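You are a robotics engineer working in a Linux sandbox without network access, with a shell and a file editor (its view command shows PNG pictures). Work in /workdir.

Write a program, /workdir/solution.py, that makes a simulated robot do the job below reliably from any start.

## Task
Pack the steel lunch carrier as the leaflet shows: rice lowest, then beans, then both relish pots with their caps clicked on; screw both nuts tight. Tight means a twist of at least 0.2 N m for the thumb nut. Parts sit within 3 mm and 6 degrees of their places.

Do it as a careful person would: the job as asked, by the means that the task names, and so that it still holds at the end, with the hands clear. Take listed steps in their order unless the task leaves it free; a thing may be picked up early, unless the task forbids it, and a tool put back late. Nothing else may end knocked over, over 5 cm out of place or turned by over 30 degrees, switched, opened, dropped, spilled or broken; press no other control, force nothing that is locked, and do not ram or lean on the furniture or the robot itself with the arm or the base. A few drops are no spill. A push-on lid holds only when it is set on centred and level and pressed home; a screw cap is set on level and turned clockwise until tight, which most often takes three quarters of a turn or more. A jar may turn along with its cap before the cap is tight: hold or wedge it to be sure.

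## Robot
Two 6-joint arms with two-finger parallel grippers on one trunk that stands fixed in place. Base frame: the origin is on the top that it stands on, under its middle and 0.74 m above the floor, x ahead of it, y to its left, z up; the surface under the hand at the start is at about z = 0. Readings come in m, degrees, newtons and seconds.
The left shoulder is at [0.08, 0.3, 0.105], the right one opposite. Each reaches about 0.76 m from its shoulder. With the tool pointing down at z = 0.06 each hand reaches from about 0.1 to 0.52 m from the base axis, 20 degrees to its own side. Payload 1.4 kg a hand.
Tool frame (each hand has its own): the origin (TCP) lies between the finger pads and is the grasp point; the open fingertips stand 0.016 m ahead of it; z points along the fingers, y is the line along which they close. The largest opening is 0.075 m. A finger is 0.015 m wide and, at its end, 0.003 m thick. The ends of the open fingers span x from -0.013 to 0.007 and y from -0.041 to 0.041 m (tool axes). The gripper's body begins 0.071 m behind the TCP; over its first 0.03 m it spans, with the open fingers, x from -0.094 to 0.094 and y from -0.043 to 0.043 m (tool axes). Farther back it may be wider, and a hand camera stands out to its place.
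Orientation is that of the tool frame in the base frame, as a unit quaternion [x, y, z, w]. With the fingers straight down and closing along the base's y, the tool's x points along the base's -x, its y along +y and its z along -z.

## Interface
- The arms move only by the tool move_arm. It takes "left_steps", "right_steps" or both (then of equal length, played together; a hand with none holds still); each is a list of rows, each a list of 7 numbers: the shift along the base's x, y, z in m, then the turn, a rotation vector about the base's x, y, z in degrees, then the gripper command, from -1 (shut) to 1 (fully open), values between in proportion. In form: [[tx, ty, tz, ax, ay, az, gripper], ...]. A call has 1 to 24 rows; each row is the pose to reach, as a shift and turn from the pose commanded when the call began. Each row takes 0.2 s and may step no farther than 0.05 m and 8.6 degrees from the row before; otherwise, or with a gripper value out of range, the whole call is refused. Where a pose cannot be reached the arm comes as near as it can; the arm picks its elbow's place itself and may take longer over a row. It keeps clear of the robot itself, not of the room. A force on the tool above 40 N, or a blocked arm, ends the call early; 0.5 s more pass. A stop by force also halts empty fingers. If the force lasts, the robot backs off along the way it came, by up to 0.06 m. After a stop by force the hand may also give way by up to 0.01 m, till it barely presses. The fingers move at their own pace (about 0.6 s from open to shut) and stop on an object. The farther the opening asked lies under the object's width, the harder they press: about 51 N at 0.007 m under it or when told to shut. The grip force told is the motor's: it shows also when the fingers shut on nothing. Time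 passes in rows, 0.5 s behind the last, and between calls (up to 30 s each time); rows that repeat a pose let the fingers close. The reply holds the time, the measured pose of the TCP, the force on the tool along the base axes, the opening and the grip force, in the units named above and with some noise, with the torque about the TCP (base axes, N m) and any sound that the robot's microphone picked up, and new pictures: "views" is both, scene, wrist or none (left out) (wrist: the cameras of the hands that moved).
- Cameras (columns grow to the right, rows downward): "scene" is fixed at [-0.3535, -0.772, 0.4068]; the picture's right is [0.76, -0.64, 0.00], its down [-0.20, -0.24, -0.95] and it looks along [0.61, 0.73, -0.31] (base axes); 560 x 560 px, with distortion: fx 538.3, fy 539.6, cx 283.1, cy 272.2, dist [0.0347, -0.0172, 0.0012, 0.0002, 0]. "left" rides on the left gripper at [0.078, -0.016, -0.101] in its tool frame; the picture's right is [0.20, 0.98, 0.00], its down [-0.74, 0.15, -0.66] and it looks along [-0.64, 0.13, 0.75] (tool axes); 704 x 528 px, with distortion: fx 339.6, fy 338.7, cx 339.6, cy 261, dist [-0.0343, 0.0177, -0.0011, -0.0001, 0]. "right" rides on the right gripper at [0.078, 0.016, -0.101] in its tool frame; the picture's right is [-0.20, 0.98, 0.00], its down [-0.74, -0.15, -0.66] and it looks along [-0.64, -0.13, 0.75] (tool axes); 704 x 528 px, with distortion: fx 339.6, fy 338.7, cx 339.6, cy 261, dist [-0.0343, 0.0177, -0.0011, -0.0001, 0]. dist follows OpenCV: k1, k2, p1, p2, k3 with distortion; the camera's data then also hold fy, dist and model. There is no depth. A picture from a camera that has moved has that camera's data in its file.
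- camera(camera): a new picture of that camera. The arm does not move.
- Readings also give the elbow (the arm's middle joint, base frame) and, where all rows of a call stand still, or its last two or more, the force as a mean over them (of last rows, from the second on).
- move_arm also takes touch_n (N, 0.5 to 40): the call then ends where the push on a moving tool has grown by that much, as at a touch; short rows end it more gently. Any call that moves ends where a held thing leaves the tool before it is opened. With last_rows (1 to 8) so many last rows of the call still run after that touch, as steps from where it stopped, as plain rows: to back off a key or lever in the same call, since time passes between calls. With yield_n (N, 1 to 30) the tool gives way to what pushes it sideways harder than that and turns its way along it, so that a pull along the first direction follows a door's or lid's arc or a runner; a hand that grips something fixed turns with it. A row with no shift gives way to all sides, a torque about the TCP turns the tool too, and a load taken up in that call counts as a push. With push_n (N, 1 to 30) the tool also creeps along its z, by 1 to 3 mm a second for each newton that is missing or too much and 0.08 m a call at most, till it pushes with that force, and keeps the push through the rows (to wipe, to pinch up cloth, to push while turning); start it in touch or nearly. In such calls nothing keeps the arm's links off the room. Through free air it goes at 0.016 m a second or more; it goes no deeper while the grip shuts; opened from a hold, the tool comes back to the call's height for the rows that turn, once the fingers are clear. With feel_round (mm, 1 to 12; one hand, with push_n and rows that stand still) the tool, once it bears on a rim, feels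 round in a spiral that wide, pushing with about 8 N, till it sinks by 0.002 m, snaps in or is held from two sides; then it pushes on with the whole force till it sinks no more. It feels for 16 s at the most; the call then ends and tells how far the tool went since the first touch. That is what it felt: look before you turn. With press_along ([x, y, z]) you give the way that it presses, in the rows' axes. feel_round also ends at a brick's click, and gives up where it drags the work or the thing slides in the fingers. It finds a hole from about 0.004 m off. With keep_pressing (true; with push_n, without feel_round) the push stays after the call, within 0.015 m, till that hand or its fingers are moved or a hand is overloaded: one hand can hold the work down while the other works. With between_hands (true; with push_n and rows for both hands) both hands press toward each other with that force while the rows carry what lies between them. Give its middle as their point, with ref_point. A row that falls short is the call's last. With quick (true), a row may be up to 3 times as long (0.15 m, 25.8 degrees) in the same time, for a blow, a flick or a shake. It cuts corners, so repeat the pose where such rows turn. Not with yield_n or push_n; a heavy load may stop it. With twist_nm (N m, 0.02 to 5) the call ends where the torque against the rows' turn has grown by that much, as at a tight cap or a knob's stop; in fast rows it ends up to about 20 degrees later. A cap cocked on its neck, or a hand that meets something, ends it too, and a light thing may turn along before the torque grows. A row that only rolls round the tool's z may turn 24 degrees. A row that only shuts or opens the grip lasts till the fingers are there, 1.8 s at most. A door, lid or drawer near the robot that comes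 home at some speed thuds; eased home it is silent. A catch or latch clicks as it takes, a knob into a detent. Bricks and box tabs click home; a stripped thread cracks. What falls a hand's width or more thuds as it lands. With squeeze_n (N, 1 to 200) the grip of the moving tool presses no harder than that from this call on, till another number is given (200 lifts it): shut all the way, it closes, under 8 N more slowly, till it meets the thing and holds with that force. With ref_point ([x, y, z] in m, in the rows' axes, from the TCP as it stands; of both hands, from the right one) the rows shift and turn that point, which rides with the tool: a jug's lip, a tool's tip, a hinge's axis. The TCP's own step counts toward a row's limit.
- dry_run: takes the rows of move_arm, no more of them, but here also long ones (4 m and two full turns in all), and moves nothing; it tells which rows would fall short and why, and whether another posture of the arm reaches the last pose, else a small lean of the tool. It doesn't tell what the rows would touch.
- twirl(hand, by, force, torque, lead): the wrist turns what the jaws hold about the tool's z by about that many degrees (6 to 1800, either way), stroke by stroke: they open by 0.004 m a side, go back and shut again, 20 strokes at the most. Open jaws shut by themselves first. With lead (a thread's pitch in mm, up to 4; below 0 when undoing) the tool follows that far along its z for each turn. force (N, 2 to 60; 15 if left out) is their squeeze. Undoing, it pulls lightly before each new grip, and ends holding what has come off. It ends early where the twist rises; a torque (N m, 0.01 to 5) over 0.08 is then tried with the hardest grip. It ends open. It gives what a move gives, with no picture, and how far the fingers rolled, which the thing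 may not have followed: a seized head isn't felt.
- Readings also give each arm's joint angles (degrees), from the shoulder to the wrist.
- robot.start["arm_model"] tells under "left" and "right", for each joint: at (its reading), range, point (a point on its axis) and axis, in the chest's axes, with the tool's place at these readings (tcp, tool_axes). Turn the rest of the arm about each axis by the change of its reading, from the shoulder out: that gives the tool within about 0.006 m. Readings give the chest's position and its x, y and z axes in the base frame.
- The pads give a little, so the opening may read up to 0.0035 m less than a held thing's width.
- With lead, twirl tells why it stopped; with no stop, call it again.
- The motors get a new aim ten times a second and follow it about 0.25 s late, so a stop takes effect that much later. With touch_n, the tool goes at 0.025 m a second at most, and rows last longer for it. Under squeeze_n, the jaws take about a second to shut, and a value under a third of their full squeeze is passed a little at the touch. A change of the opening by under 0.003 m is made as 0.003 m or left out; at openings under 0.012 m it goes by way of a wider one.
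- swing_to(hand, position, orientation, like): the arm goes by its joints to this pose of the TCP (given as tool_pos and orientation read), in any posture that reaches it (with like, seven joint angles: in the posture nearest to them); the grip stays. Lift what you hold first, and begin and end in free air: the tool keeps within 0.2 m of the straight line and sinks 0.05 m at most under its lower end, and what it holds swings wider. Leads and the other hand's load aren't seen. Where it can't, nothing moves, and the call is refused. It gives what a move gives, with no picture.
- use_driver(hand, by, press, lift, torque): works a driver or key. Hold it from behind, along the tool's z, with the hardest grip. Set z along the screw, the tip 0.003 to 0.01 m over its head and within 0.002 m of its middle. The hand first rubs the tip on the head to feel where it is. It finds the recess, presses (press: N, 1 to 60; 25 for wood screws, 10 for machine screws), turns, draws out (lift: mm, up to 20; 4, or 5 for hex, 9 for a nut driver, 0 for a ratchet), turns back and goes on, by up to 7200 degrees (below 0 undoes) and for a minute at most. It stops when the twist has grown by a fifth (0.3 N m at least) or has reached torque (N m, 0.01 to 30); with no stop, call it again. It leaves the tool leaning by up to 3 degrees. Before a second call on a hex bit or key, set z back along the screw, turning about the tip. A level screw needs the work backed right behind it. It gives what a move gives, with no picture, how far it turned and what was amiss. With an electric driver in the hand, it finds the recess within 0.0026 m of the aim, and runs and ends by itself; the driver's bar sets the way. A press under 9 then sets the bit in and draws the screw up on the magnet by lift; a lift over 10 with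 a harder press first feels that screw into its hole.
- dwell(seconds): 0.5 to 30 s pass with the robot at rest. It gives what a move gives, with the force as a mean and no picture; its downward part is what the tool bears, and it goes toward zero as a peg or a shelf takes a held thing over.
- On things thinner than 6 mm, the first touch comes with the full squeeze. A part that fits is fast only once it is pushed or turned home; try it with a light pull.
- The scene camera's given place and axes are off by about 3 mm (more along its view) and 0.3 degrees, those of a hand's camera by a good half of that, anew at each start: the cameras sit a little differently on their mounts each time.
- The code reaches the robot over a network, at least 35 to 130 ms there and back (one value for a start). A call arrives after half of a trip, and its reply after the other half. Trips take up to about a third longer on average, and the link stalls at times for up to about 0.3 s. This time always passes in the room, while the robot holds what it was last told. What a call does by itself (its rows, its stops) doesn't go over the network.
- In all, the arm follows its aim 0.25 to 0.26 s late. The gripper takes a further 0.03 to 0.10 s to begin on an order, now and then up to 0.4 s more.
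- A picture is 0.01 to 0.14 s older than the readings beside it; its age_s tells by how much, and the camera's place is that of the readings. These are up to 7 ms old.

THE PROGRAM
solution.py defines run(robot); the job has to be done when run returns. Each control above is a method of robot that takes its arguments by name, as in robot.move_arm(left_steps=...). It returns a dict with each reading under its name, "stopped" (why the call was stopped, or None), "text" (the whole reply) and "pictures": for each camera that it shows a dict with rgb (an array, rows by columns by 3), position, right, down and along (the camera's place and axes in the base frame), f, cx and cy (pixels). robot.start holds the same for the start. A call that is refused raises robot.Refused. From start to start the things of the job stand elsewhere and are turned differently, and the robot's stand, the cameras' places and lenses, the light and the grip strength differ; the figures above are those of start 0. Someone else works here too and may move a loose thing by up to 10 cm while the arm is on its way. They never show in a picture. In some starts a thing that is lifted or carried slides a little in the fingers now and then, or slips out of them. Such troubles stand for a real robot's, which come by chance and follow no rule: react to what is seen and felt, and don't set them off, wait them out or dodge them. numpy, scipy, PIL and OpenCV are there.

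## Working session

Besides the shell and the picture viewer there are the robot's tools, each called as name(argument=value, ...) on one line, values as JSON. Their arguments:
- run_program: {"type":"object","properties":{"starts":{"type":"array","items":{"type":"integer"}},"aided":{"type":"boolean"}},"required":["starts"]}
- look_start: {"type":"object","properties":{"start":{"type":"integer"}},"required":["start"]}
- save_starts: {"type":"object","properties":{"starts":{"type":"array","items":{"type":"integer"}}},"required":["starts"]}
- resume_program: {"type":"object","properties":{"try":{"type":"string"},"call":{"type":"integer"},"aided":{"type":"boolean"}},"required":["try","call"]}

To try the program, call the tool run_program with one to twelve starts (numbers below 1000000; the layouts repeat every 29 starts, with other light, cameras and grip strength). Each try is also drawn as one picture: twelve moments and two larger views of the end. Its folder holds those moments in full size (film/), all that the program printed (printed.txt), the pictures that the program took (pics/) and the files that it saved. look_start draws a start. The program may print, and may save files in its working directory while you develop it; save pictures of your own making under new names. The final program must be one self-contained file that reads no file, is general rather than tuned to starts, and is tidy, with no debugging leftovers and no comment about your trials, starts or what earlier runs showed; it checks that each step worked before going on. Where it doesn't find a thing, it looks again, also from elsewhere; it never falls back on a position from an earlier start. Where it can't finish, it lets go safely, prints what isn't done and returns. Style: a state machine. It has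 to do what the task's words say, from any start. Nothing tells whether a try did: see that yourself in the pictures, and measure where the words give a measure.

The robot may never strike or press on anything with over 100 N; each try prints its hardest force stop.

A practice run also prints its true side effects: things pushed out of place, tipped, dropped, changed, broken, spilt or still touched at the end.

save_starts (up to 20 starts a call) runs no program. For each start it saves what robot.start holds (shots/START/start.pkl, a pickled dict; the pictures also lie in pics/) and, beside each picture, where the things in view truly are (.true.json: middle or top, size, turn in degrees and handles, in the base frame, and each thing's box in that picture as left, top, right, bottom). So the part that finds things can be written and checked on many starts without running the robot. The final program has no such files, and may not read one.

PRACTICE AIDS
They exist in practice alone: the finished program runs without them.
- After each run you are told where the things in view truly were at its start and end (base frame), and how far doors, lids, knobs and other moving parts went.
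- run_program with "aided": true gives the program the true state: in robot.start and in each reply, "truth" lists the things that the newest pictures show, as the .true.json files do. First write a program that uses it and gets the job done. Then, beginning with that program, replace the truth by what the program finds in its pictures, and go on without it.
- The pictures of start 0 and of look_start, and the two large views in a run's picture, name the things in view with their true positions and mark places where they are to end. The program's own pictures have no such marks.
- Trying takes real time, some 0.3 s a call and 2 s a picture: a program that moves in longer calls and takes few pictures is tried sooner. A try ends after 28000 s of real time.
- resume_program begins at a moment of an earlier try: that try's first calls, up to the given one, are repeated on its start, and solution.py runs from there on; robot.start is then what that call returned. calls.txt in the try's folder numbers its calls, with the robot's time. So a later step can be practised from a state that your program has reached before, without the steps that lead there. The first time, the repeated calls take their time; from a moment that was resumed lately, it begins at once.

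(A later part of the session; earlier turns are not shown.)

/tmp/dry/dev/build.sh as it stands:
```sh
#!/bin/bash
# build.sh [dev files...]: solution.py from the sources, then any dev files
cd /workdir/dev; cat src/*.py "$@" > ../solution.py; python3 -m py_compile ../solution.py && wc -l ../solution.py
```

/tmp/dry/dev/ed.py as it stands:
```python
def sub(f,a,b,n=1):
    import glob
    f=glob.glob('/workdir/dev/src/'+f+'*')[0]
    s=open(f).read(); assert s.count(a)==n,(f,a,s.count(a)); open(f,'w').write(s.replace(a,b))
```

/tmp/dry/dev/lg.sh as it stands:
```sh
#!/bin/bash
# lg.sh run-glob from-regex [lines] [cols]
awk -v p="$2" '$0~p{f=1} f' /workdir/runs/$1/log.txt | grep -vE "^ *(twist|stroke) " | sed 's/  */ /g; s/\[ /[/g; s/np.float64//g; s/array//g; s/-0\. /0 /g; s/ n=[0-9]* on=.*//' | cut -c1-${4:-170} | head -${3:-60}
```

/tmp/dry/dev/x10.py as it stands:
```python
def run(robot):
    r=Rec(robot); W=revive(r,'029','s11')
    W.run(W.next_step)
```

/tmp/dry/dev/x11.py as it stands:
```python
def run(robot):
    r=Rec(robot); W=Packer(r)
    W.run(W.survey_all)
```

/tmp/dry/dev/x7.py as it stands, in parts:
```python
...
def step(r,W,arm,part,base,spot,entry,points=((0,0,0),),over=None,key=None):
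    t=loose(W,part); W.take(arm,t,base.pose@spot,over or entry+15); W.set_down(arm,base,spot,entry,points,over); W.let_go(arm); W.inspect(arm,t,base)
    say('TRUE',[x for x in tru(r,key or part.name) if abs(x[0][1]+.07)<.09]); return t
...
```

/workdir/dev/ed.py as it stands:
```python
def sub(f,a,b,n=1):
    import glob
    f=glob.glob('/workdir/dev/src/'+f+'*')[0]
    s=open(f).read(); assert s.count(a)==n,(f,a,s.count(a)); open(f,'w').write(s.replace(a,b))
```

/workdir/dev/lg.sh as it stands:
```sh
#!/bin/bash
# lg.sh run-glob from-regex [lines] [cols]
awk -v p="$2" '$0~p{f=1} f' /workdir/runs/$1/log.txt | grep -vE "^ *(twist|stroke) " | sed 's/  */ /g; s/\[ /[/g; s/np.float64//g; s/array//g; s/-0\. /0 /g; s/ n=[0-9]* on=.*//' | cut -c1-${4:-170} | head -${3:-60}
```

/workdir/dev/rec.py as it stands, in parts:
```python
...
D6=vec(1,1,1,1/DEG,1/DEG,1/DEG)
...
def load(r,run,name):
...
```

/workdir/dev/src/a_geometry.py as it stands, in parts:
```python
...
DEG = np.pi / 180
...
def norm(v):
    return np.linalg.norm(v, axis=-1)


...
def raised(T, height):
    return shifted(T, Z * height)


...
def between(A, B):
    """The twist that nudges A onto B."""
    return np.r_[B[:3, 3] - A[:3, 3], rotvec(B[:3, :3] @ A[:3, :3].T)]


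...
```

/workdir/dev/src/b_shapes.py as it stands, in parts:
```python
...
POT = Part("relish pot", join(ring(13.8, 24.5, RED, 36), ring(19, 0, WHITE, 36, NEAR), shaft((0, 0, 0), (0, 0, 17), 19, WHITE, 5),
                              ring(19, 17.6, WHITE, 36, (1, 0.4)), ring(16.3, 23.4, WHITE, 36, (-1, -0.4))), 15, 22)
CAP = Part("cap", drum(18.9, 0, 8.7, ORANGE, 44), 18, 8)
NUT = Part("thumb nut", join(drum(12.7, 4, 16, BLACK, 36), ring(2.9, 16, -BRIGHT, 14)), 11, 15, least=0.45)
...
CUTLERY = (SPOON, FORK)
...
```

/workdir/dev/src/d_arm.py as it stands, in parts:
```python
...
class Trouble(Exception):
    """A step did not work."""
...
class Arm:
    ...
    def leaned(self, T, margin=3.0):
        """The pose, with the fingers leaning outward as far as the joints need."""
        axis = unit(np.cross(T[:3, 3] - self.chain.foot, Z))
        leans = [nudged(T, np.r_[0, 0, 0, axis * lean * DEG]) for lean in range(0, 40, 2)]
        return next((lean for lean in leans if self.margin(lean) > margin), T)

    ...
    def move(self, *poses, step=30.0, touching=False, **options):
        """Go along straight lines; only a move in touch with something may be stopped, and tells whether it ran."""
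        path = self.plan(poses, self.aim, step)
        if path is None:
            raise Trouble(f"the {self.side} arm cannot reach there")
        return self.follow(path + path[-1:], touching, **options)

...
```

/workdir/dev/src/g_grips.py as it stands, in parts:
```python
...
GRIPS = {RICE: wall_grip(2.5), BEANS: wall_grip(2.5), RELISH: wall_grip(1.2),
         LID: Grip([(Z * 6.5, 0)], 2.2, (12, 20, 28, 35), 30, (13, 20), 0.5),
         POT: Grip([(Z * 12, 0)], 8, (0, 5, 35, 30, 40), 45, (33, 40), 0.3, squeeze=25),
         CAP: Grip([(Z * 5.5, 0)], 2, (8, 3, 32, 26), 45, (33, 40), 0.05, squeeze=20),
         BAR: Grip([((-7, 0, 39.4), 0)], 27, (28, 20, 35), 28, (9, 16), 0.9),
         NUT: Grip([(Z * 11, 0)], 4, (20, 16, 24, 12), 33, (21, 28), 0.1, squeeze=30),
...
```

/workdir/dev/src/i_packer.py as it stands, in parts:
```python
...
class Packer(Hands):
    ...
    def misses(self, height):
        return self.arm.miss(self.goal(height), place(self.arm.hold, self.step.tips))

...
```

```bash
cd /workdir/dev; cat > e_.py <<'EOF'
from ed import sub
sub('h_','''between(held, load.pose) * D6, arm.width)  #D
''','''between(held, load.pose) * D6, arm.width)  #D
        slide = between(held, load.pose)
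        if load.part in (POT, CAP, NUT) and (norm(slide[:3]) > 1.8 or norm(slide[3:5]) > 2.5 * DEG):
            raise Trouble(f"the {load.part.name} has slid in the fingers")
''')
sub('h_','''        """Fit how the load sits in the fingers; that it has slid is believed only where it fits clearly better so."""''',
'''        """Fit how the load sits in the fingers; that it has slid is believed only where it fits clearly better so.

        One picture cannot tell exactly how a small round part has slid, so that has to be gripped anew.
        """''')
sub('i_','''        arm.force = Z * GRIPS[self.step.part].weight
        arm.move(raised(arm.pose, max(self.step.entry + 10 - self.misses(0)[:, 2].mean(), 5)), step=8, touching=True)
''','''        arm.force = Z * GRIPS[self.step.part].weight
        depth = self.step.entry - self.misses(0)[:, 2].mean()
        if depth > -5:
            arm.move(raised(arm.pose, max(depth + 2, 0)), arm.leaned(raised(arm.pose, depth + 10), 1), step=8, touching=True)
''')
EOF
python3 e_.py; grep "== state s11" /workdir/runs/039_start22/log.txt; sed -i "s/revive(r,'[^']*','s[0-9]*')/revive(r,'039_start22','s11')/" x10.py; ./build.sh rec.py x10.py
```

```text
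== state s11 at call 388
2003 ../solution.py
```

resume_program(try="039_start22", call=388, aided=true)

```text
start 22: the program ran to its end; ended at 1822 s after 662 calls; force stops 0; side effects: none; picture: runs/040_start22/film.png
truly, at the start (base frame, m): lunch carrier frame middle [0.267, -0.075, 0.084], turned -86.0 degrees; rice tin middle [0.205, 0.314, 0.031], turned 0.0 degrees; dished tin lid middle [0.363, 0.444, 0.015], turned 180.0 degrees; bean tin middle [0.205, 0.184, 0.031], turned 0.0 degrees; dished tin lid middle [0.363, 0.314, 0.015], turned 180.0 degrees; relish tin middle [0.205, 0.444, 0.031], turned 0.0 degrees; dished tin lid middle [0.363, 0.184, 0.015], turned 180.0 degrees; relish pot middle [0.16, -0.221, 0.02], turned 180.0 degrees; relish pot middle [0.16, -0.289, 0.02], turned 180.0 degrees; carrying bar middle [0.29, -0.266, 0.032], turned -90.0 degrees; red lunch spoon middle [0.32, -0.356, 0.078], turned -90.0 degrees; blue lunch fork middle [0.32, -0.406, 0.077], turned -90.0 degrees; relish pot cap middle [0.228, -0.221, 0.013], turned 180.0 degrees; thumb nut middle [0.16, -0.396, 0.016], turned 180.0 degrees; relish pot cap middle [0.228, -0.289, 0.013], turned 180.0 degrees; thumb nut middle [0.228, -0.396, 0.016], turned 180.0 degrees
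truly, at the end (base frame, m): lunch carrier frame middle [0.266, -0.074, 0.084], turned -86.0 degrees; rice tin middle [0.251, -0.075, 0.029], turned -86.0 degrees; dished tin lid middle [0.252, -0.074, 0.047], turned 144.0 degrees; bean tin middle [0.251, -0.075, 0.077], turned -87.0 degrees; dished tin lid middle [0.252, -0.076, 0.095], turned 147.0 degrees; relish tin middle [0.252, -0.075, 0.124], turned -86.0 degrees; dished tin lid middle [0.254, -0.075, 0.143], turned 139.0 degrees; carrying bar middle [0.253, -0.075, 0.173], turned -86.0 degrees; red lunch spoon middle [0.322, -0.042, 0.076], turned 94.0 degrees; blue lunch fork middle [0.325, -0.101, 0.075], turned 94.0 degrees; thumb nut middle [0.256, -0.139, 0.163], turned 143.0 degrees; thumb nut middle [0.248, -0.011, 0.164], turned -14.0 degrees; large green board middle [0.275, 0.314, 0.004], turned -90.0 degrees; small green board middle [0.245, -0.311, 0.019], turned -90.0 degrees; green checked napkin middle [0.552, 0.398, 0.02], its own corners [[0.562, 0.414, 0.001], [0.458, 0.465, 0.001], [0.479, 0.312, 0.001], [0.632, 0.33, 0.011]], 27% lying open; lunch carrier leaflet middle [0.538, -0.073, 0.133], turned -90.0 degrees
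left thumb nut: the thumb nut has slid in the fingers
right thumb nut: the right thumb nut does not go home
spoon: the spoon does not go in
spoon: the spoon does not go in
The lunch carrier is packed.
```

```bash
cd /workdir/runs; grep -h "^  #" 03[4-9]*/log.txt 040*/log.txt | sed 's/^  # [0-9]* //; s/row [0-9]*/row/; s/[0-9.]* mm/X mm/g' | grep -v dry_run | cut -c1-150 | sort | uniq -c | sort -rn | head -20; for f in 034_start7 035_start7 037_start2 039_start22; do echo $f; grep -B5 -A7 "is not in the fingers" $f/log.txt | sed 's/  */ /g' | cut -c1-150 | grep -v " nb " ; done
```

```text
     49 move_arm {'heard': 'snap'}
     33 move_arm stopped in row (right hand): the torque grew by the amount asked; the commanded pose is now the measured one
      3 move_arm stopped in row (left hand): the held thing left the tool; the commanded pose is now the measured one
      1 move_arm {'right hand out of reach, approached as far as the arm can': "row (row 5: the arm would meet the robot's body; short by 0.003 m and 0.0 degr
      1 move_arm {'right hand out of reach, approached as far as the arm can': "row (row 4: the arm would meet the robot's body; short by 0.003 m and 0.0 degr
      1 move_arm {'right hand out of reach, approached as far as the arm can': "row (row 3: the arm would meet the robot's body; short by 0.009 m and 0.0 degr
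      1 move_arm {'right hand out of reach, approached as far as the arm can': "row (row 3: the arm would meet the robot's body; short by 0.008 m and 0.0 degr
      1 move_arm {'right hand out of reach, approached as far as the arm can': "row (row 3: the arm would meet the robot's body; short by 0.005 m and 0.0 degr
      1 move_arm {'right hand out of reach, approached as far as the arm can': "row (row 3: the arm would meet the robot's body; short by 0.004 m and 0.0 degr
      1 move_arm {'right hand out of reach, approached as far as the arm can': "row (row 13: the arm would meet the robot's body; short by 0.004 m and 6.0 deg
      1 move_arm stopped in row (right hand): the held thing left the tool; the commanded pose is now the measured one
034_start7
 set [-0.24 0.15 0.58 0.48 0.09 0.39]
> lower 51
 down 123.0 [-0.04 -0.47 0.5 -0.31 -0.45 0.96] [ 0.2 -0.8 -2.8]
 down 103.0 [-0.58 -0.34 4.46 -0.86 -0.3 6.44] [ 0.1 0.2 -2.2]
 # 54 move_arm stopped in row 4 (left hand): the held thing left the tool; the commanded pose is now the measured one
TROUBLE the rice tin is not in the fingers 54
> seek 54
TROUBLE the rice tin was not found 92
> give_up 92
> finish 92
> report 93
END ['rice tin', 'lid of the rice tin', 'bean tin', 'lid of the bean tin', 'relish tin', 'left relish pot', 'right relish pot', 'cap of the left relis
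035_start7
 grasp carrying bar 8.6 [ 310.77 -257.31 7.97] pitch 28.0 yaw 90.06
> pick 324
 loose 0.83 [ 0.06 -0.82 0. 0. -0. -0.06] [-0.01 0.2 -0.19 -0.02 0.2 0. ]
 shut 13.3 57.3 [-0.3 -0.1 -0.64 0.08 0.09 -0.05]
 # 331 move_arm stopped in row 5 (right hand): the held thing left the tool; the commanded pose is now the measured one
TROUBLE the carrying bar is not in the fingers 331
> seek 331
> look_round 333
 found carrying bar 0 8.0 [ 309.17 -258.13 8.04] 89.49 0.62
> start_over 335
> choose 335
 suited [(5.5, 28), (5.5, 35), (np.float64(3.7), 20)]
 grasp carrying bar 8.14 [ 309.17 -258.13 8.04] pitch 28.0 yaw -90.51
037_start2
 grasp lid 9.0 [352.27 187.02 7.99] pitch 20.0 yaw -24.24
> pick 332
 loose 0.89 [-0.31 0.4 0. 0. 0. -0.01] [ 0.08 -0.1 -0.35 -0.03 -0.22 -0.01]
 shut 16.5 54.0 [-0.64 0.73 -0.18 0.14 -0.1 -0.08]
 # 338 move_arm stopped in row 4 (left hand): the held thing left the tool; the commanded pose is now the measured one
TROUBLE the lid is not in the fingers 338
> seek 338
> look_round 340
 found lid 0 8.0 [350.49 187.22 7.94] -25.47 0.93
> start_over 342
> choose 342
 suited [(5.5, 20), (5.5, 28), (5.5, 35), (np.float64(4.5), 12)]
 grasp lid 8.99 [350.49 187.22 7.94] pitch 20.0 yaw -25.47
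039_start22
> pick 123
 loose 0.89 [-0.28 -0.67 -0. -0. -0. 0. ] [0.07 0.17 0.27 0.05 0.07 0.01]
 shut 16.5 55.9 [-0.06 0.09 0.29 0.02 -0.02 -0.07]
 # 131 move_arm stopped in row 5 (left hand): the held thing left the tool; the commanded pose is now the measured one
TROUBLE the lid is not in the fingers 131
> seek 131
> look_round 133
 found lid 0 8.0 [354.56 311.51 8.09] 0.35 0.98
> start_over 135
> choose 135
 suited [(5.5, 12), (5.5, 20), (5.5, 28), (5.5, 35)]
 grasp lid 9.0 [354.56 311.51 8.09] pitch 12.0 yaw 0.35
```

```bash
cd /workdir/dev; ./lg.sh 039_start19 '===== spoon' 22 ; ./lg.sh 039_start19 '===== rice' 36 | grep -vE "^> |base|nb |push|carry|suited|dry_run"; grep -h "   ears" /workdir/runs/039*/log.txt | python3 -c "
import sys
L=[eval(l.split('ears')[1]) for l in sys.stdin]
print(sorted(round(l[0]-max(l[1:]),2) for l in L))"
```

```text
===== spoon
> start_over 832
> choose 832
 suited [(5.5, 15), ((4.3), 22), ((-0.7), 8)]
 grasp spoon 8.68 [314.3 -353.14 8.09] pitch 15.0 yaw -85.24
> pick 832
 loose 0.77 [1.44 0.06 0. 0. 0.01 0.27] [-0.36 -0.01 -0.39 0.01 -0.35 -0.03]
 nb fork 0.92 0.27
TROUBLE a fork nearby is not where it was 836
> seek_stray 836
 found fork 1 8.0 [315.28 -402.49 8. ] 125.49 0.6
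> start_over 841
> choose 841
 suited [(5.5, 15), ((4.3), 22), ((-0.7), 8)]
 grasp spoon 8.68 [315.75 -353.08 8.09] pitch 15.0 yaw -84.97
> pick 841
 loose 0.73 [0.41 0.04 0. 0. 0. 0.73] [-0.1 -0.01 -0.17 -0.01 -0.36 -0.01]
 shut 4.0 51.1 [-0.37 0.53 0.04 0.14 -0.26 0.2 ]
 load [0.82, 0.76] 2 [-1.6 -0.64 0.02 -0.2 0.44 -0.01] 4.0
> carry 849
 carry 5.2
 load [0.82, 0.76] 2 [0.37 0.03 0.07 0.02 -0.11 0 ] 4.0
===== rice tin
 grasp rice tin 5.96 [201.33 314.96 7.97] pitch 37.0 yaw 23.88
 loose 0.93 [-0.65 0.12 0. 0 0.01 -0.05] [0.16 -0.03 -0.35 0.19 -0.5 -0.01]
 ears [1.05, 0.19, 0.22, 0.21, 0.22, 0.09, 0.2, 0.16, 0.16]
 shut 3.0 51.5 [0.12 -0.85 -0.42 -0.04 -0.26 0.01]
 load [0.84, 0.85] 2 [-3.09 -2.18 -0.33 -0.17 0.83 4.93] 3.0
 load [0.83, 0.77] 2 [0.1 -0.09 0.17 -0.2 -0.25 0.03] 3.0
 carrier 0.74 94 [0.14 0.19 -0.04] [-0.66 -0.88 -0.1 -0.24 0.12 -0.01]
 carrier 0.63 93 [0.95 0.9 -0.16] [-0.13 -0.13 -0.09 -0.25 0.09 -0.02]
 load [0.78, 0.72] 2 [-0.05 0 -0.06 0.01 0.06 -0.07] 3.0
 carrier 0.75 170 [0.05 -0.06 0.07] [-0.23 0.29 -0.29 -0.13 0.09 -0.15]
 carrier 0.64 169 [0.56 -0.04 0.27] [-0.08 0.01 -0.38 -0.11 0.05 -0.01]
 set [-0.3 -0.14 -0.3 -0.44 -0.14 -0.48]
 down 123.0 [0.36 -0.53 0.57 0.56 -0.52 -0.18] [-0.1 -1.3 -2.4]
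 down 103.0 [0.15 0.56 7.02 0.19 0.59 9.75] [-0.4 1.6 -1.8]
TROUBLE the rice tin does not go in 57
 load [0.81, 0.76] 2 [0.5 -0.19 0.63 -0.29 -0.72 0.12] 3.0
 carrier 0.79 85 [0.06 0.01 -0.01] [-0.28 -0.03 -0.01 -0.31 0.13 0 ]
 carrier 0.68 85 [0.45 -0.03 -0.05] [-0.06 0. -0.03 -0.32 0.11 0 ]
[0.29, 0.4, 0.42, 0.42, 0.44, 0.44, 0.45, 0.45, 0.48, 0.52, 0.56, 0.56, 0.57, 0.57, 0.57, 0.57, 0.57, 0.58, 0.58, 0.58, 0.61, 0.61, 0.61, 0.62, 0.64, 0.64, 0.64, 0.64, 0.65, 0.65, 0.65, 0.66, 0.72, 0.77, 0.77, 0.8, 0.81, 0.83, 0.84, 0.84, 0.85, 0.86, 0.86, 0.87, 0.87, 0.88, 0.89, 0.9]
```

```bash
cd /workdir/dev; cat > e_.py <<'EOF'
from ed import sub
sub('h_','''            if other not in (thing, *self.packed, *self.strays) and norm(other.at - thing.at) < 170:''',
'''            if other not in (thing, *self.packed, *self.strays) and other.part not in CUTLERY and norm(other.at - thing.at) < 170:''')
EOF
python3 e_.py; ./build.sh rec.py x11.py; df -h /workdir | tail -1; du -sh /workdir/runs
```

```text
2003 ../solution.py
/dev/vda        252G  4.1G   78G   6% /
2.5G	/workdir/runs
```

run_program(starts=[54,55,56,38,29,30,32,36,39,41,49,53], aided=true)

```text
start 54: the program ran to its end; ended at 1735 s after 945 calls; force stops 0; side effects: none; picture: runs/041_start54/film.png
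truly, at the start (base frame, m): lunch carrier frame middle [0.243, -0.082, 0.084], turned -97.0 degrees; rice tin middle [0.205, 0.314, 0.031], turned 0.0 degrees; dished tin lid middle [0.363, 0.444, 0.015], turned 180.0 degrees; bean tin middle [0.205, 0.184, 0.031], turned 0.0 degrees; dished tin lid middle [0.363, 0.314, 0.015], turned 180.0 degrees; relish tin middle [0.205, 0.444, 0.031], turned 0.0 degrees; dished tin lid middle [0.363, 0.184, 0.015], turned 180.0 degrees; relish pot middle [0.156, -0.231, 0.02], turned -177.0 degrees; relish pot middle [0.16, -0.299, 0.02], turned -177.0 degrees; carrying bar middle [0.288, -0.269, 0.032], turned -87.0 degrees; red lunch spoon middle [0.323, -0.357, 0.078], turned -87.0 degrees; blue lunch fork middle [0.325, -0.407, 0.077], turned -87.0 degrees; relish pot cap middle [0.224, -0.227, 0.013], turned -177.0 degrees; thumb nut middle [0.165, -0.405, 0.016], turned -177.0 degrees; relish pot cap middle [0.227, -0.295, 0.013], turned -177.0 degrees; thumb nut middle [0.233, -0.402, 0.016], turned -177.0 degrees
truly, at the end (base frame, m): lunch carrier frame middle [0.243, -0.082, 0.084], turned -97.0 degrees; rice tin middle [0.229, -0.079, 0.029], turned -97.0 degrees; dished tin lid middle [0.228, -0.078, 0.047], turned 139.0 degrees; bean tin middle [0.229, -0.08, 0.077], turned -97.0 degrees; dished tin lid middle [0.229, -0.08, 0.095], turned 139.0 degrees; relish tin middle [0.228, -0.08, 0.124], turned -97.0 degrees; dished tin lid middle [0.228, -0.08, 0.143], turned 138.0 degrees; carrying bar middle [0.229, -0.081, 0.173], turned -97.0 degrees; red lunch spoon middle [0.303, -0.058, 0.076], turned 84.0 degrees; blue lunch fork middle [0.297, -0.119, 0.075], turned 84.0 degrees; thumb nut middle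 [0.221, -0.144, 0.163], turned -3.0 degrees; thumb nut middle [0.236, -0.016, 0.164], turned -16.0 degrees; large green board middle [0.275, 0.314, 0.004], turned -90.0 degrees; small green board middle [0.246, -0.317, 0.019], turned -87.0 degrees; green checked napkin middle [0.552, 0.398, 0.02], its own corners [[0.562, 0.414, 0.001], [0.458, 0.465, 0.001], [0.479, 0.312, 0.001], [0.632, 0.33, 0.011]], 27% lying open; lunch carrier leaflet middle [0.52, -0.107, 0.133], turned -95.0 degrees
cap of the left relish pot: the cap is not where it was
cap of the right relish pot: the cap has slid in the fingers
carrying bar: the carrying bar does not go in
The lunch carrier is packed.

start 55: the program ran to its end; ended at 1715 s after 957 calls; force stops 0; side effects: none; picture: runs/041_start55/film.png
truly, at the start (base frame, m): lunch carrier frame middle [0.224, -0.082, 0.084], turned -84.0 degrees; rice tin middle [0.205, 0.314, 0.031], turned 0.0 degrees; dished tin lid middle [0.363, 0.444, 0.015], turned 180.0 degrees; bean tin middle [0.205, 0.184, 0.031], turned 0.0 degrees; dished tin lid middle [0.363, 0.314, 0.015], turned 180.0 degrees; relish tin middle [0.205, 0.444, 0.031], turned 0.0 degrees; dished tin lid middle [0.363, 0.184, 0.015], turned 180.0 degrees; relish pot middle [0.164, -0.303, 0.02], turned 178.0 degrees; carrying bar middle [0.295, -0.284, 0.032], turned -92.0 degrees; red lunch spoon middle [0.322, -0.375, 0.078], turned -92.0 degrees; blue lunch fork middle [0.321, -0.425, 0.077], turned -92.0 degrees; relish pot cap middle [0.234, -0.237, 0.013], turned 178.0 degrees; thumb nut middle [0.161, -0.41, 0.016], turned 178.0 degrees; relish pot cap middle [0.232, -0.305, 0.013], turned 178.0 degrees; thumb nut middle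 [0.229, -0.412, 0.016], turned 178.0 degrees; large green board middle [0.275, 0.314, 0.004], turned -90.0 degrees
truly, at the end (base frame, m): lunch carrier frame middle [0.223, -0.082, 0.084], turned -84.0 degrees; rice tin middle [0.209, -0.083, 0.029], turned -84.0 degrees; dished tin lid middle [0.209, -0.082, 0.047], turned 135.0 degrees; bean tin middle [0.209, -0.083, 0.077], turned -84.0 degrees; dished tin lid middle [0.21, -0.083, 0.095], turned 142.0 degrees; relish tin middle [0.209, -0.083, 0.124], turned -84.0 degrees; dished tin lid middle [0.209, -0.083, 0.143], turned 126.0 degrees; carrying bar middle [0.21, -0.083, 0.173], turned -84.0 degrees; red lunch spoon middle [0.277, -0.046, 0.076], turned 97.0 degrees; blue lunch fork middle [0.284, -0.105, 0.075], turned 96.0 degrees; thumb nut middle [0.215, -0.147, 0.163], turned 9.0 degrees; thumb nut middle [0.202, -0.02, 0.164], turned -8.0 degrees; large green board middle [0.275, 0.314, 0.004], turned -90.0 degrees; small green board middle [0.249, -0.328, 0.019], turned -92.0 degrees; green checked napkin middle [0.552, 0.398, 0.02], its own corners [[0.562, 0.414, 0.001], [0.458, 0.465, 0.001], [0.479, 0.312, 0.001], [0.632, 0.33, 0.011]], 27% lying open; lunch carrier leaflet middle [0.539, -0.107, 0.133], turned -91.0 degrees
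left relish pot: the relish pot has slid in the fingers
The lunch carrier is packed.

start 56: the program ran to its end; ended at 1876 s after 992 calls; force stops 0; side effects: none; picture: runs/041_start56/film.png
truly, at the start (base frame, m): lunch carrier frame middle [0.244, -0.073, 0.084], turned -90.0 degrees; rice tin middle [0.205, 0.314, 0.031], turned 0.0 degrees; dished tin lid middle [0.363, 0.444, 0.015], turned 180.0 degrees; bean tin middle [0.205, 0.184, 0.031], turned 0.0 degrees; dished tin lid middle [0.363, 0.314, 0.015], turned 180.0 degrees; relish tin middle [0.205, 0.444, 0.031], turned 0.0 degrees; dished tin lid middle [0.363, 0.184, 0.015], turned 180.0 degrees; relish pot middle [0.167, -0.313, 0.02], turned -175.0 degrees; carrying bar middle [0.295, -0.278, 0.032], turned -85.0 degrees; red lunch spoon middle [0.333, -0.365, 0.078], turned -85.0 degrees; blue lunch fork middle [0.337, -0.415, 0.077], turned -85.0 degrees; thumb nut middle [0.177, -0.42, 0.016], turned -175.0 degrees; relish pot cap middle [0.235, -0.307, 0.013], turned -175.0 degrees; thumb nut middle [0.245, -0.414, 0.016], turned -175.0 degrees; large green board middle [0.275, 0.314, 0.004], turned -90.0 degrees; small green board middle [0.254, -0.327, 0.019], turned -85.0 degrees
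truly, at the end (base frame, m): lunch carrier frame middle [0.244, -0.073, 0.084], turned -90.0 degrees; rice tin middle [0.229, -0.073, 0.029], turned -90.0 degrees; dished tin lid middle [0.229, -0.072, 0.095], turned 125.0 degrees; bean tin middle [0.229, -0.072, 0.077], turned -90.0 degrees; dished tin lid middle [0.23, -0.073, 0.047], turned 163.0 degrees; relish tin middle [0.23, -0.073, 0.124], turned -90.0 degrees; dished tin lid middle [0.23, -0.073, 0.143], turned 139.0 degrees; carrying bar middle [0.23, -0.073, 0.173], turned 90.0 degrees; thumb nut middle [0.229, -0.137, 0.163], turned 135.0 degrees; thumb nut middle [0.229, -0.009, 0.164], turned -14.0 degrees; large green board middle [0.275, 0.314, 0.004], turned -90.0 degrees; small green board middle [0.254, -0.328, 0.019], turned -85.0 degrees; green checked napkin middle [0.552, 0.398, 0.02], its own corners [[0.562, 0.414, 0.001], [0.458, 0.465, 0.001], [0.479, 0.312, 0.001], [0.632, 0.33, 0.011]], 27% lying open; lunch carrier leaflet middle [0.534, -0.11, 0.133], turned -92.0 degrees
cap of the right relish pot: the cap has slid in the fingers
cap of the right relish pot: the cap has slid in the fingers
carrying bar: the carrying bar does not go home
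carrying bar: the carrying bar does not go home
carrying bar: the carrying bar does not go in
The lunch carrier is packed.

start 38: the program ran to its end; ended at 187 s after 102 calls; force stops 0; side effects: none; picture: runs/041_start38/film.png
truly, at the start (base frame, m): lunch carrier frame middle [0.26, -0.083, 0.084], turned -91.0 degrees; rice tin middle [0.205, 0.314, 0.031], turned 0.0 degrees; dished tin lid middle [0.363, 0.444, 0.015], turned 180.0 degrees; bean tin middle [0.205, 0.184, 0.031], turned 0.0 degrees; dished tin lid middle [0.363, 0.314, 0.015], turned 180.0 degrees; relish tin middle [0.205, 0.444, 0.031], turned 0.0 degrees; dished tin lid middle [0.363, 0.184, 0.015], turned 180.0 degrees; relish pot middle [0.16, -0.221, 0.02], turned 180.0 degrees; relish pot middle [0.16, -0.289, 0.02], turned 180.0 degrees; carrying bar middle [0.29, -0.266, 0.032], turned -90.0 degrees; red lunch spoon middle [0.32, -0.356, 0.078], turned -90.0 degrees; blue lunch fork middle [0.32, -0.406, 0.077], turned -90.0 degrees; relish pot cap middle [0.228, -0.221, 0.013], turned 180.0 degrees; thumb nut middle [0.16, -0.396, 0.016], turned 180.0 degrees; relish pot cap middle [0.228, -0.289, 0.013], turned 180.0 degrees; thumb nut middle [0.228, -0.396, 0.016], turned 180.0 degrees
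truly, at the end (base frame, m): lunch carrier frame middle [0.26, -0.083, 0.084], turned -91.0 degrees; rice tin middle [0.245, -0.083, 0.029], turned -91.0 degrees; dished tin lid middle [0.363, 0.444, 0.015], turned 180.0 degrees; bean tin middle [0.205, 0.184, 0.031], turned 0.0 degrees; dished tin lid middle [0.363, 0.314, 0.015], turned 180.0 degrees; relish tin middle [0.205, 0.444, 0.031], turned 0.0 degrees; dished tin lid middle [0.363, 0.184, 0.015], turned 180.0 degrees; relish pot middle [0.16, -0.221, 0.02], turned 180.0 degrees; relish pot middle [0.16, -0.289, 0.02], turned 180.0 degrees; carrying bar middle [0.29, -0.266, 0.032], turned -90.0 degrees; red lunch spoon middle [0.32, -0.356, 0.078], turned -90.0 degrees; blue lunch fork middle [0.32, -0.406, 0.077], turned -90.0 degrees; relish pot cap middle [0.228, -0.221, 0.013], turned 180.0 degrees; relish pot cap middle [0.228, -0.289, 0.013], turned 180.0 degrees; thumb nut middle [0.228, -0.396, 0.016], turned 180.0 degrees; large green board middle [0.275, 0.314, 0.004], turned -90.0 degrees
rice tin: the rice tin is not in the fingers
rice tin: the rice tin was not found
Not done: rice tin, lid of the rice tin, bean tin, lid of the bean tin, relish tin, left relish pot, right relish pot, cap of the left relish pot, cap of the right relish pot, lid of the relish tin, carrying bar, left thumb nut, right thumb nut, tightening of the right thumb nut, tightening of the left thumb nut, second tightening of the right thumb nut, second tightening of the left thumb nut, spoon, fork

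start 29: the program ran to its end; ended at 1849 s after 982 calls; force stops 0; side effects: none; picture: runs/041_start29/film.png
truly, at the start (base frame, m): lunch carrier frame middle [0.213, -0.079, 0.084], turned -82.0 degrees; rice tin middle [0.205, 0.314, 0.031], turned 0.0 degrees; dished tin lid middle [0.363, 0.444, 0.015], turned 180.0 degrees; bean tin middle [0.205, 0.184, 0.031], turned 0.0 degrees; dished tin lid middle [0.363, 0.314, 0.015], turned 180.0 degrees; relish tin middle [0.205, 0.444, 0.031], turned 0.0 degrees; dished tin lid middle [0.363, 0.184, 0.015], turned 180.0 degrees; relish pot middle [0.154, -0.249, 0.02], turned -178.0 degrees; relish pot middle [0.156, -0.317, 0.02], turned -178.0 degrees; carrying bar middle [0.286, -0.29, 0.032], turned -88.0 degrees; red lunch spoon middle [0.318, -0.379, 0.078], turned -88.0 degrees; blue lunch fork middle [0.32, -0.429, 0.077], turned -88.0 degrees; relish pot cap middle [0.222, -0.247, 0.013], turned -178.0 degrees; thumb nut middle [0.16, -0.424, 0.016], turned -178.0 degrees; relish pot cap middle [0.224, -0.315, 0.013], turned -178.0 degrees; thumb nut middle [0.228, -0.422, 0.016], turned -178.0 degrees
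truly, at the end (base frame, m): lunch carrier frame middle [0.213, -0.079, 0.084], turned -82.0 degrees; rice tin middle [0.198, -0.08, 0.029], turned -82.0 degrees; dished tin lid middle [0.199, -0.08, 0.095], turned 131.0 degrees; bean tin middle [0.198, -0.08, 0.077], turned -82.0 degrees; dished tin lid middle [0.199, -0.081, 0.047], turned 161.0 degrees; relish tin middle [0.198, -0.081, 0.124], turned -82.0 degrees; dished tin lid middle [0.197, -0.081, 0.143], turned 131.0 degrees; carrying bar middle [0.199, -0.08, 0.173], turned 98.0 degrees; red lunch spoon middle [0.265, -0.041, 0.076], turned 98.0 degrees; blue lunch fork middle [0.274, -0.101, 0.075], turned 97.0 degrees; thumb nut middle [0.207, -0.144, 0.163], turned 130.0 degrees; thumb nut middle [0.19, -0.017, 0.164], turned -17.0 degrees; large green board middle [0.275, 0.314, 0.004], turned -90.0 degrees; small green board middle [0.242, -0.337, 0.019], turned -88.0 degrees; green checked napkin middle [0.552, 0.398, 0.02], its own corners [[0.562, 0.414, 0.001], [0.458, 0.465, 0.001], [0.479, 0.312, 0.001], [0.632, 0.33, 0.011]], 27% lying open; lunch carrier leaflet middle [0.535, -0.076, 0.133], turned -90.0 degrees
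carrying bar: the carrying bar does not go in
fork: the fork does not go in
The lunch carrier is packed.

start 30: the program ran to its end; ended at 1779 s after 943 calls; force stops 0; side effects: none; picture: runs/041_start30/film.png
truly, at the start (base frame, m): lunch carrier frame middle [0.233, -0.073, 0.084], turned -89.0 degrees; rice tin middle [0.205, 0.314, 0.031], turned 0.0 degrees; dished tin lid middle [0.363, 0.444, 0.015], turned 180.0 degrees; bean tin middle [0.205, 0.184, 0.031], turned 0.0 degrees; dished tin lid middle [0.363, 0.314, 0.015], turned 180.0 degrees; relish tin middle [0.205, 0.444, 0.031], turned 0.0 degrees; dished tin lid middle [0.363, 0.184, 0.015], turned 180.0 degrees; relish pot middle [0.16, -0.221, 0.02], turned 180.0 degrees; relish pot middle [0.16, -0.289, 0.02], turned 180.0 degrees; carrying bar middle [0.29, -0.266, 0.032], turned -90.0 degrees; red lunch spoon middle [0.32, -0.356, 0.078], turned -90.0 degrees; blue lunch fork middle [0.32, -0.406, 0.077], turned -90.0 degrees; relish pot cap middle [0.228, -0.221, 0.013], turned 180.0 degrees; thumb nut middle [0.16, -0.396, 0.016], turned 180.0 degrees; relish pot cap middle [0.228, -0.289, 0.013], turned 180.0 degrees; thumb nut middle [0.228, -0.396, 0.016], turned 180.0 degrees
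truly, at the end (base frame, m): lunch carrier frame middle [0.233, -0.073, 0.084], turned -89.0 degrees; rice tin middle [0.219, -0.074, 0.029], turned -88.0 degrees; dished tin lid middle [0.217, -0.073, 0.095], turned 124.0 degrees; bean tin middle [0.218, -0.073, 0.077], turned -89.0 degrees; dished tin lid middle [0.219, -0.074, 0.047], turned 164.0 degrees; relish tin middle [0.218, -0.073, 0.124], turned -89.0 degrees; dished tin lid middle [0.218, -0.073, 0.143], turned 127.0 degrees; carrying bar middle [0.219, -0.073, 0.173], turned -89.0 degrees; red lunch spoon middle [0.289, -0.042, 0.076], turned 92.0 degrees; blue lunch fork middle [0.291, -0.102, 0.075], turned 91.0 degrees; thumb nut middle [0.22, -0.137, 0.163], turned -158.0 degrees; thumb nut middle [0.217, -0.009, 0.164], turned -9.0 degrees; large green board middle [0.275, 0.314, 0.004], turned -90.0 degrees; small green board middle [0.245, -0.311, 0.019], turned -90.0 degrees; lunch carrier leaflet middle [0.51, -0.113, 0.133], turned -92.0 degrees; green checked napkin middle [0.552, 0.398, 0.02], its own corners [[0.562, 0.414, 0.001], [0.458, 0.465, 0.001], [0.479, 0.312, 0.001], [0.632, 0.33, 0.011]], 27% lying open
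lid of the rice tin: a lid nearby is not where it was
cap of the left relish pot: the cap has slid in the fingers
left thumb nut: the thumb nut has slid in the fingers
left thumb nut: the left thumb nut does not go home
left thumb nut: the left thumb nut does not go home
The lunch carrier is packed.

start 32: the program ran to its end; ended at 1683 s after 975 calls; force stops 0; side effects: none; picture: runs/041_start32/film.png
truly, at the start (base frame, m): lunch carrier frame middle [0.196, -0.071, 0.084], turned -105.0 degrees; rice tin middle [0.205, 0.314, 0.031], turned 0.0 degrees; dished tin lid middle [0.363, 0.444, 0.015], turned 180.0 degrees; bean tin middle [0.205, 0.184, 0.031], turned 0.0 degrees; dished tin lid middle [0.363, 0.314, 0.015], turned 180.0 degrees; relish tin middle [0.205, 0.444, 0.031], turned 0.0 degrees; dished tin lid middle [0.363, 0.184, 0.015], turned 180.0 degrees; relish pot middle [0.162, -0.294, 0.02], turned 179.0 degrees; carrying bar middle [0.292, -0.273, 0.032], turned -91.0 degrees; red lunch spoon middle [0.321, -0.363, 0.078], turned -91.0 degrees; blue lunch fork middle [0.321, -0.413, 0.077], turned -91.0 degrees; thumb nut middle [0.161, -0.401, 0.016], turned 179.0 degrees; relish pot cap middle [0.23, -0.295, 0.013], turned 179.0 degrees; thumb nut middle [0.229, -0.402, 0.016], turned 179.0 degrees; large green board middle [0.275, 0.314, 0.004], turned -90.0 degrees; small green board middle [0.247, -0.317, 0.019], turned -91.0 degrees
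truly, at the end (base frame, m): lunch carrier frame middle [0.196, -0.071, 0.084], turned -105.0 degrees; rice tin middle [0.181, -0.067, 0.029], turned -105.0 degrees; dished tin lid middle [0.182, -0.067, 0.047], turned 123.0 degrees; bean tin middle [0.182, -0.068, 0.077], turned -105.0 degrees; dished tin lid middle [0.182, -0.068, 0.095], turned 130.0 degrees; relish tin middle [0.182, -0.067, 0.124], turned -106.0 degrees; dished tin lid middle [0.183, -0.068, 0.143], turned 123.0 degrees; carrying bar middle [0.182, -0.068, 0.173], turned -105.0 degrees; red lunch spoon middle [0.259, -0.057, 0.076], turned 76.0 degrees; blue lunch fork middle [0.244, -0.116, 0.075], turned 74.0 degrees; thumb nut middle [0.199, -0.006, 0.164], turned -91.0 degrees; thumb nut middle [0.165, -0.129, 0.163], turned 119.0 degrees; large green board middle [0.275, 0.314, 0.004], turned -90.0 degrees; small green board middle [0.246, -0.317, 0.019], turned -91.0 degrees; green checked napkin middle [0.552, 0.398, 0.02], its own corners [[0.562, 0.414, 0.001], [0.458, 0.465, 0.001], [0.479, 0.312, 0.001], [0.632, 0.33, 0.011]], 27% lying open; lunch carrier leaflet middle [0.514, -0.105, 0.133], turned -88.0 degrees
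left thumb nut: the left thumb nut does not go home
fork: the fork does not go in
The lunch carrier is packed.

start 36: the program ran to its end; ended at 1662 s after 938 calls; force stops 0; side effects: none; picture: runs/041_start36/film.png
truly, at the start (base frame, m): lunch carrier frame middle [0.261, -0.083, 0.084], turned -95.0 degrees; rice tin middle [0.255, 0.314, 0.031], turned 0.0 degrees; dished tin lid middle [0.413, 0.444, 0.015], turned 180.0 degrees; bean tin middle [0.255, 0.184, 0.031], turned 0.0 degrees; dished tin lid middle [0.413, 0.314, 0.015], turned 180.0 degrees; relish tin middle [0.255, 0.444, 0.031], turned 0.0 degrees; dished tin lid middle [0.413, 0.184, 0.015], turned 180.0 degrees; relish pot middle [0.21, -0.289, 0.02], turned 180.0 degrees; carrying bar middle [0.34, -0.266, 0.032], turned -90.0 degrees; red lunch spoon middle [0.37, -0.356, 0.078], turned -90.0 degrees; blue lunch fork middle [0.37, -0.406, 0.077], turned -90.0 degrees; relish pot cap middle [0.278, -0.221, 0.013], turned 180.0 degrees; thumb nut middle [0.21, -0.396, 0.016], turned 180.0 degrees; relish pot cap middle [0.278, -0.289, 0.013], turned 180.0 degrees; thumb nut middle [0.278, -0.396, 0.016], turned 180.0 degrees; large green board middle [0.325, 0.314, 0.004], turned -90.0 degrees
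truly, at the end (base frame, m): lunch carrier frame middle [0.261, -0.083, 0.084], turned -95.0 degrees; rice tin middle [0.247, -0.081, 0.029], turned -95.0 degrees; dished tin lid middle [0.247, -0.08, 0.095], turned 118.0 degrees; bean tin middle [0.247, -0.081, 0.077], turned -95.0 degrees; dished tin lid middle [0.247, -0.08, 0.047], turned 157.0 degrees; relish tin middle [0.246, -0.082, 0.124], turned -95.0 degrees; dished tin lid middle [0.247, -0.082, 0.143], turned 134.0 degrees; carrying bar middle [0.247, -0.081, 0.173], turned -95.0 degrees; blue lunch fork middle [0.315, -0.118, 0.075], turned 85.0 degrees; thumb nut middle [0.252, -0.018, 0.164], turned 5.0 degrees; thumb nut middle [0.241, -0.146, 0.163], turned 95.0 degrees; large green board middle [0.325, 0.314, 0.004], turned -90.0 degrees; small green board middle [0.295, -0.311, 0.019], turned -90.0 degrees; green checked napkin middle [0.602, 0.398, 0.02], its own corners [[0.612, 0.414, 0.001], [0.508, 0.465, 0.001], [0.529, 0.312, 0.001], [0.682, 0.33, 0.011]], 27% lying open; lunch carrier leaflet middle [0.555, -0.106, 0.133], turned -89.0 degrees
relish tin: the relish tin does not go in
The lunch carrier is packed.

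start 39: the program ran to its end; ended at 1683 s after 912 calls; force stops 0; side effects: none; picture: runs/041_start39/film.png
truly, at the start (base frame, m): lunch carrier frame middle [0.282, -0.073, 0.084], turned -77.0 degrees; rice tin middle [0.255, 0.314, 0.031], turned 0.0 degrees; dished tin lid middle [0.413, 0.444, 0.015], turned 180.0 degrees; bean tin middle [0.255, 0.184, 0.031], turned 0.0 degrees; dished tin lid middle [0.413, 0.314, 0.015], turned 180.0 degrees; relish tin middle [0.255, 0.444, 0.031], turned 0.0 degrees; dished tin lid middle [0.413, 0.184, 0.015], turned 180.0 degrees; relish pot middle [0.214, -0.233, 0.02], turned -180.0 degrees; relish pot middle [0.215, -0.301, 0.02], turned -180.0 degrees; carrying bar middle [0.344, -0.277, 0.032], turned -90.0 degrees; red lunch spoon middle [0.375, -0.367, 0.078], turned -90.0 degrees; blue lunch fork middle [0.375, -0.417, 0.077], turned -90.0 degrees; relish pot cap middle [0.282, -0.232, 0.013], turned -180.0 degrees; thumb nut middle [0.215, -0.408, 0.016], turned -180.0 degrees; relish pot cap middle [0.283, -0.3, 0.013], turned -180.0 degrees; thumb nut middle [0.283, -0.407, 0.016], turned -180.0 degrees
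truly, at the end (base frame, m): lunch carrier frame middle [0.282, -0.074, 0.084], turned -77.0 degrees; rice tin middle [0.268, -0.076, 0.029], turned -77.0 degrees; dished tin lid middle [0.269, -0.076, 0.047], turned 153.0 degrees; bean tin middle [0.268, -0.076, 0.077], turned -78.0 degrees; dished tin lid middle [0.268, -0.076, 0.095], turned 103.0 degrees; relish tin middle [0.268, -0.077, 0.124], turned -78.0 degrees; dished tin lid middle [0.269, -0.077, 0.143], turned 127.0 degrees; carrying bar middle [0.268, -0.077, 0.173], turned 103.0 degrees; red lunch spoon middle [0.331, -0.032, 0.076], turned 103.0 degrees; blue lunch fork middle [0.344, -0.09, 0.075], turned 102.0 degrees; thumb nut middle [0.281, -0.139, 0.163], turned 89.0 degrees; thumb nut middle [0.254, -0.014, 0.164], turned -27.0 degrees; large green board middle [0.325, 0.314, 0.004], turned -90.0 degrees; small green board middle [0.3, -0.322, 0.019], turned -90.0 degrees; green checked napkin middle [0.602, 0.398, 0.02], its own corners [[0.612, 0.414, 0.001], [0.508, 0.465, 0.001], [0.529, 0.312, 0.001], [0.682, 0.33, 0.011]], 27% lying open; lunch carrier leaflet middle [0.561, -0.109, 0.133], turned -82.0 degrees
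carrying bar: the carrying bar does not go home
The lunch carrier is packed.

start 41: the program ran to its end; ended at 1798 s after 1049 calls; force stops 0; side effects: none; picture: runs/041_start41/film.png
truly, at the start (base frame, m): lunch carrier frame middle [0.214, -0.079, 0.084], turned -89.0 degrees; rice tin middle [0.205, 0.314, 0.031], turned 0.0 degrees; dished tin lid middle [0.363, 0.444, 0.015], turned 180.0 degrees; bean tin middle [0.205, 0.184, 0.031], turned 0.0 degrees; dished tin lid middle [0.363, 0.314, 0.015], turned 180.0 degrees; relish tin middle [0.205, 0.444, 0.031], turned 0.0 degrees; dished tin lid middle [0.363, 0.184, 0.015], turned 180.0 degrees; relish pot middle [0.16, -0.289, 0.02], turned 180.0 degrees; carrying bar middle [0.29, -0.266, 0.032], turned -90.0 degrees; red lunch spoon middle [0.32, -0.356, 0.078], turned -90.0 degrees; blue lunch fork middle [0.32, -0.406, 0.077], turned -90.0 degrees; thumb nut middle [0.16, -0.396, 0.016], turned 180.0 degrees; relish pot cap middle [0.228, -0.289, 0.013], turned 180.0 degrees; thumb nut middle [0.228, -0.396, 0.016], turned 180.0 degrees; large green board middle [0.275, 0.314, 0.004], turned -90.0 degrees; small green board middle [0.245, -0.311, 0.019], turned -90.0 degrees
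truly, at the end (base frame, m): lunch carrier frame middle [0.213, -0.078, 0.084], turned -90.0 degrees; rice tin middle [0.199, -0.078, 0.029], turned -90.0 degrees; dished tin lid middle [0.199, -0.078, 0.095], turned 122.0 degrees; bean tin middle [0.199, -0.078, 0.077], turned -90.0 degrees; dished tin lid middle [0.199, -0.078, 0.047], turned 162.0 degrees; relish tin middle [0.199, -0.078, 0.124], turned -90.0 degrees; dished tin lid middle [0.2, -0.077, 0.143], turned 145.0 degrees; carrying bar middle [0.199, -0.079, 0.173], turned -90.0 degrees; thumb nut middle [0.199, -0.142, 0.163], turned -164.0 degrees; thumb nut middle [0.198, -0.014, 0.164], turned 8.0 degrees; large green board middle [0.275, 0.314, 0.004], turned -90.0 degrees; small green board middle [0.245, -0.311, 0.019], turned -90.0 degrees; green checked napkin middle [0.552, 0.398, 0.02], its own corners [[0.562, 0.414, 0.001], [0.458, 0.465, 0.001], [0.479, 0.312, 0.001], [0.632, 0.33, 0.011]], 27% lying open; lunch carrier leaflet middle [0.529, -0.107, 0.133], turned -88.0 degrees
carrying bar: the carrying bar does not go home
right thumb nut: the thumb nut has slid in the fingers
right thumb nut: the thumb nut has slid in the fingers
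right thumb nut: the thumb nut has slid in the fingers
right thumb nut: the thumb nut has slid in the fingers
right thumb nut: the thumb nut has slid in the fingers
spoon: the spoon does not go in
The lunch carrier is packed.

start 49: the program ran to its end; ended at 1708 s after 935 calls; force stops 0; side effects: none; picture: runs/041_start49/film.png
truly, at the start (base frame, m): lunch carrier frame middle [0.269, -0.086, 0.084], turned -91.0 degrees; rice tin middle [0.205, 0.314, 0.031], turned 0.0 degrees; dished tin lid middle [0.363, 0.444, 0.015], turned 180.0 degrees; bean tin middle [0.205, 0.184, 0.031], turned 0.0 degrees; dished tin lid middle [0.363, 0.314, 0.015], turned 180.0 degrees; relish tin middle [0.205, 0.444, 0.031], turned 0.0 degrees; dished tin lid middle [0.363, 0.184, 0.015], turned 180.0 degrees; relish pot middle [0.157, -0.238, 0.02], turned -175.0 degrees; relish pot middle [0.163, -0.305, 0.02], turned -175.0 degrees; carrying bar middle [0.29, -0.272, 0.032], turned -85.0 degrees; red lunch spoon middle [0.328, -0.359, 0.078], turned -85.0 degrees; blue lunch fork middle [0.332, -0.409, 0.077], turned -85.0 degrees; relish pot cap middle [0.225, -0.232, 0.013], turned -175.0 degrees; thumb nut middle [0.171, -0.412, 0.016], turned -175.0 degrees; relish pot cap middle [0.23, -0.3, 0.013], turned -175.0 degrees; thumb nut middle [0.239, -0.406, 0.016], turned -175.0 degrees
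truly, at the end (base frame, m): lunch carrier frame middle [0.269, -0.086, 0.084], turned -92.0 degrees; rice tin middle [0.254, -0.085, 0.029], turned -92.0 degrees; dished tin lid middle [0.255, -0.085, 0.047], turned 137.0 degrees; bean tin middle [0.255, -0.085, 0.077], turned -92.0 degrees; dished tin lid middle [0.255, -0.085, 0.095], turned 145.0 degrees; relish tin middle [0.255, -0.086, 0.124], turned -92.0 degrees; dished tin lid middle [0.256, -0.086, 0.143], turned 144.0 degrees; carrying bar middle [0.255, -0.086, 0.173], turned -92.0 degrees; red lunch spoon middle [0.327, -0.058, 0.076], turned 89.0 degrees; blue lunch fork middle [0.326, -0.117, 0.075], turned 88.0 degrees; thumb nut middle [0.253, -0.149, 0.163], turned 152.0 degrees; thumb nut middle [0.257, -0.021, 0.164], turned -13.0 degrees; large green board middle [0.275, 0.314, 0.004], turned -90.0 degrees; small green board middle [0.249, -0.32, 0.019], turned -85.0 degrees; green checked napkin middle [0.552, 0.398, 0.02], its own corners [[0.562, 0.414, 0.001], [0.458, 0.465, 0.001], [0.479, 0.312, 0.001], [0.632, 0.33, 0.011]], 27% lying open; lunch carrier leaflet middle [0.522, -0.111, 0.133], turned -88.0 degrees
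carrying bar: the carrying bar is not in the fingers
The lunch carrier is packed.

start 53: the program ran to its end; ended at 1631 s after 889 calls; force stops 0; side effects: none; picture: runs/041_start53/film.png
truly, at the start (base frame, m): lunch carrier frame middle [0.246, -0.073, 0.084], turned -92.0 degrees; rice tin middle [0.205, 0.314, 0.031], turned 0.0 degrees; dished tin lid middle [0.363, 0.444, 0.015], turned 180.0 degrees; bean tin middle [0.205, 0.184, 0.031], turned 0.0 degrees; dished tin lid middle [0.363, 0.314, 0.015], turned 180.0 degrees; relish tin middle [0.205, 0.444, 0.031], turned 0.0 degrees; dished tin lid middle [0.363, 0.184, 0.015], turned 180.0 degrees; relish pot middle [0.16, -0.221, 0.02], turned 180.0 degrees; relish pot middle [0.16, -0.289, 0.02], turned 180.0 degrees; carrying bar middle [0.29, -0.266, 0.032], turned -90.0 degrees; red lunch spoon middle [0.32, -0.356, 0.078], turned -90.0 degrees; blue lunch fork middle [0.32, -0.406, 0.077], turned -90.0 degrees; relish pot cap middle [0.228, -0.221, 0.013], turned 180.0 degrees; thumb nut middle [0.16, -0.396, 0.016], turned 180.0 degrees; relish pot cap middle [0.228, -0.289, 0.013], turned 180.0 degrees; thumb nut middle [0.228, -0.396, 0.016], turned 180.0 degrees
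truly, at the end (base frame, m): lunch carrier frame middle [0.245, -0.072, 0.084], turned -93.0 degrees; rice tin middle [0.231, -0.072, 0.029], turned -92.0 degrees; dished tin lid middle [0.231, -0.071, 0.143], turned 96.0 degrees; bean tin middle [0.231, -0.072, 0.077], turned -93.0 degrees; dished tin lid middle [0.232, -0.072, 0.047], turned 151.0 degrees; relish tin middle [0.232, -0.072, 0.124], turned -92.0 degrees; dished tin lid middle [0.232, -0.072, 0.095], turned 152.0 degrees; carrying bar middle [0.232, -0.072, 0.173], turned -93.0 degrees; red lunch spoon middle [0.304, -0.045, 0.076], turned 87.0 degrees; blue lunch fork middle [0.302, -0.105, 0.075], turned 88.0 degrees; thumb nut middle [0.234, -0.008, 0.164], turned -106.0 degrees; thumb nut middle [0.228, -0.136, 0.163], turned 107.0 degrees; large green board middle [0.275, 0.314, 0.004], turned -90.0 degrees; small green board middle [0.245, -0.311, 0.019], turned -90.0 degrees; green checked napkin middle [0.552, 0.398, 0.02], its own corners [[0.562, 0.414, 0.001], [0.458, 0.465, 0.001], [0.479, 0.312, 0.001], [0.632, 0.33, 0.011]], 27% lying open; lunch carrier leaflet middle [0.535, -0.076, 0.133], turned -90.0 degrees
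The lunch carrier is packed.
```

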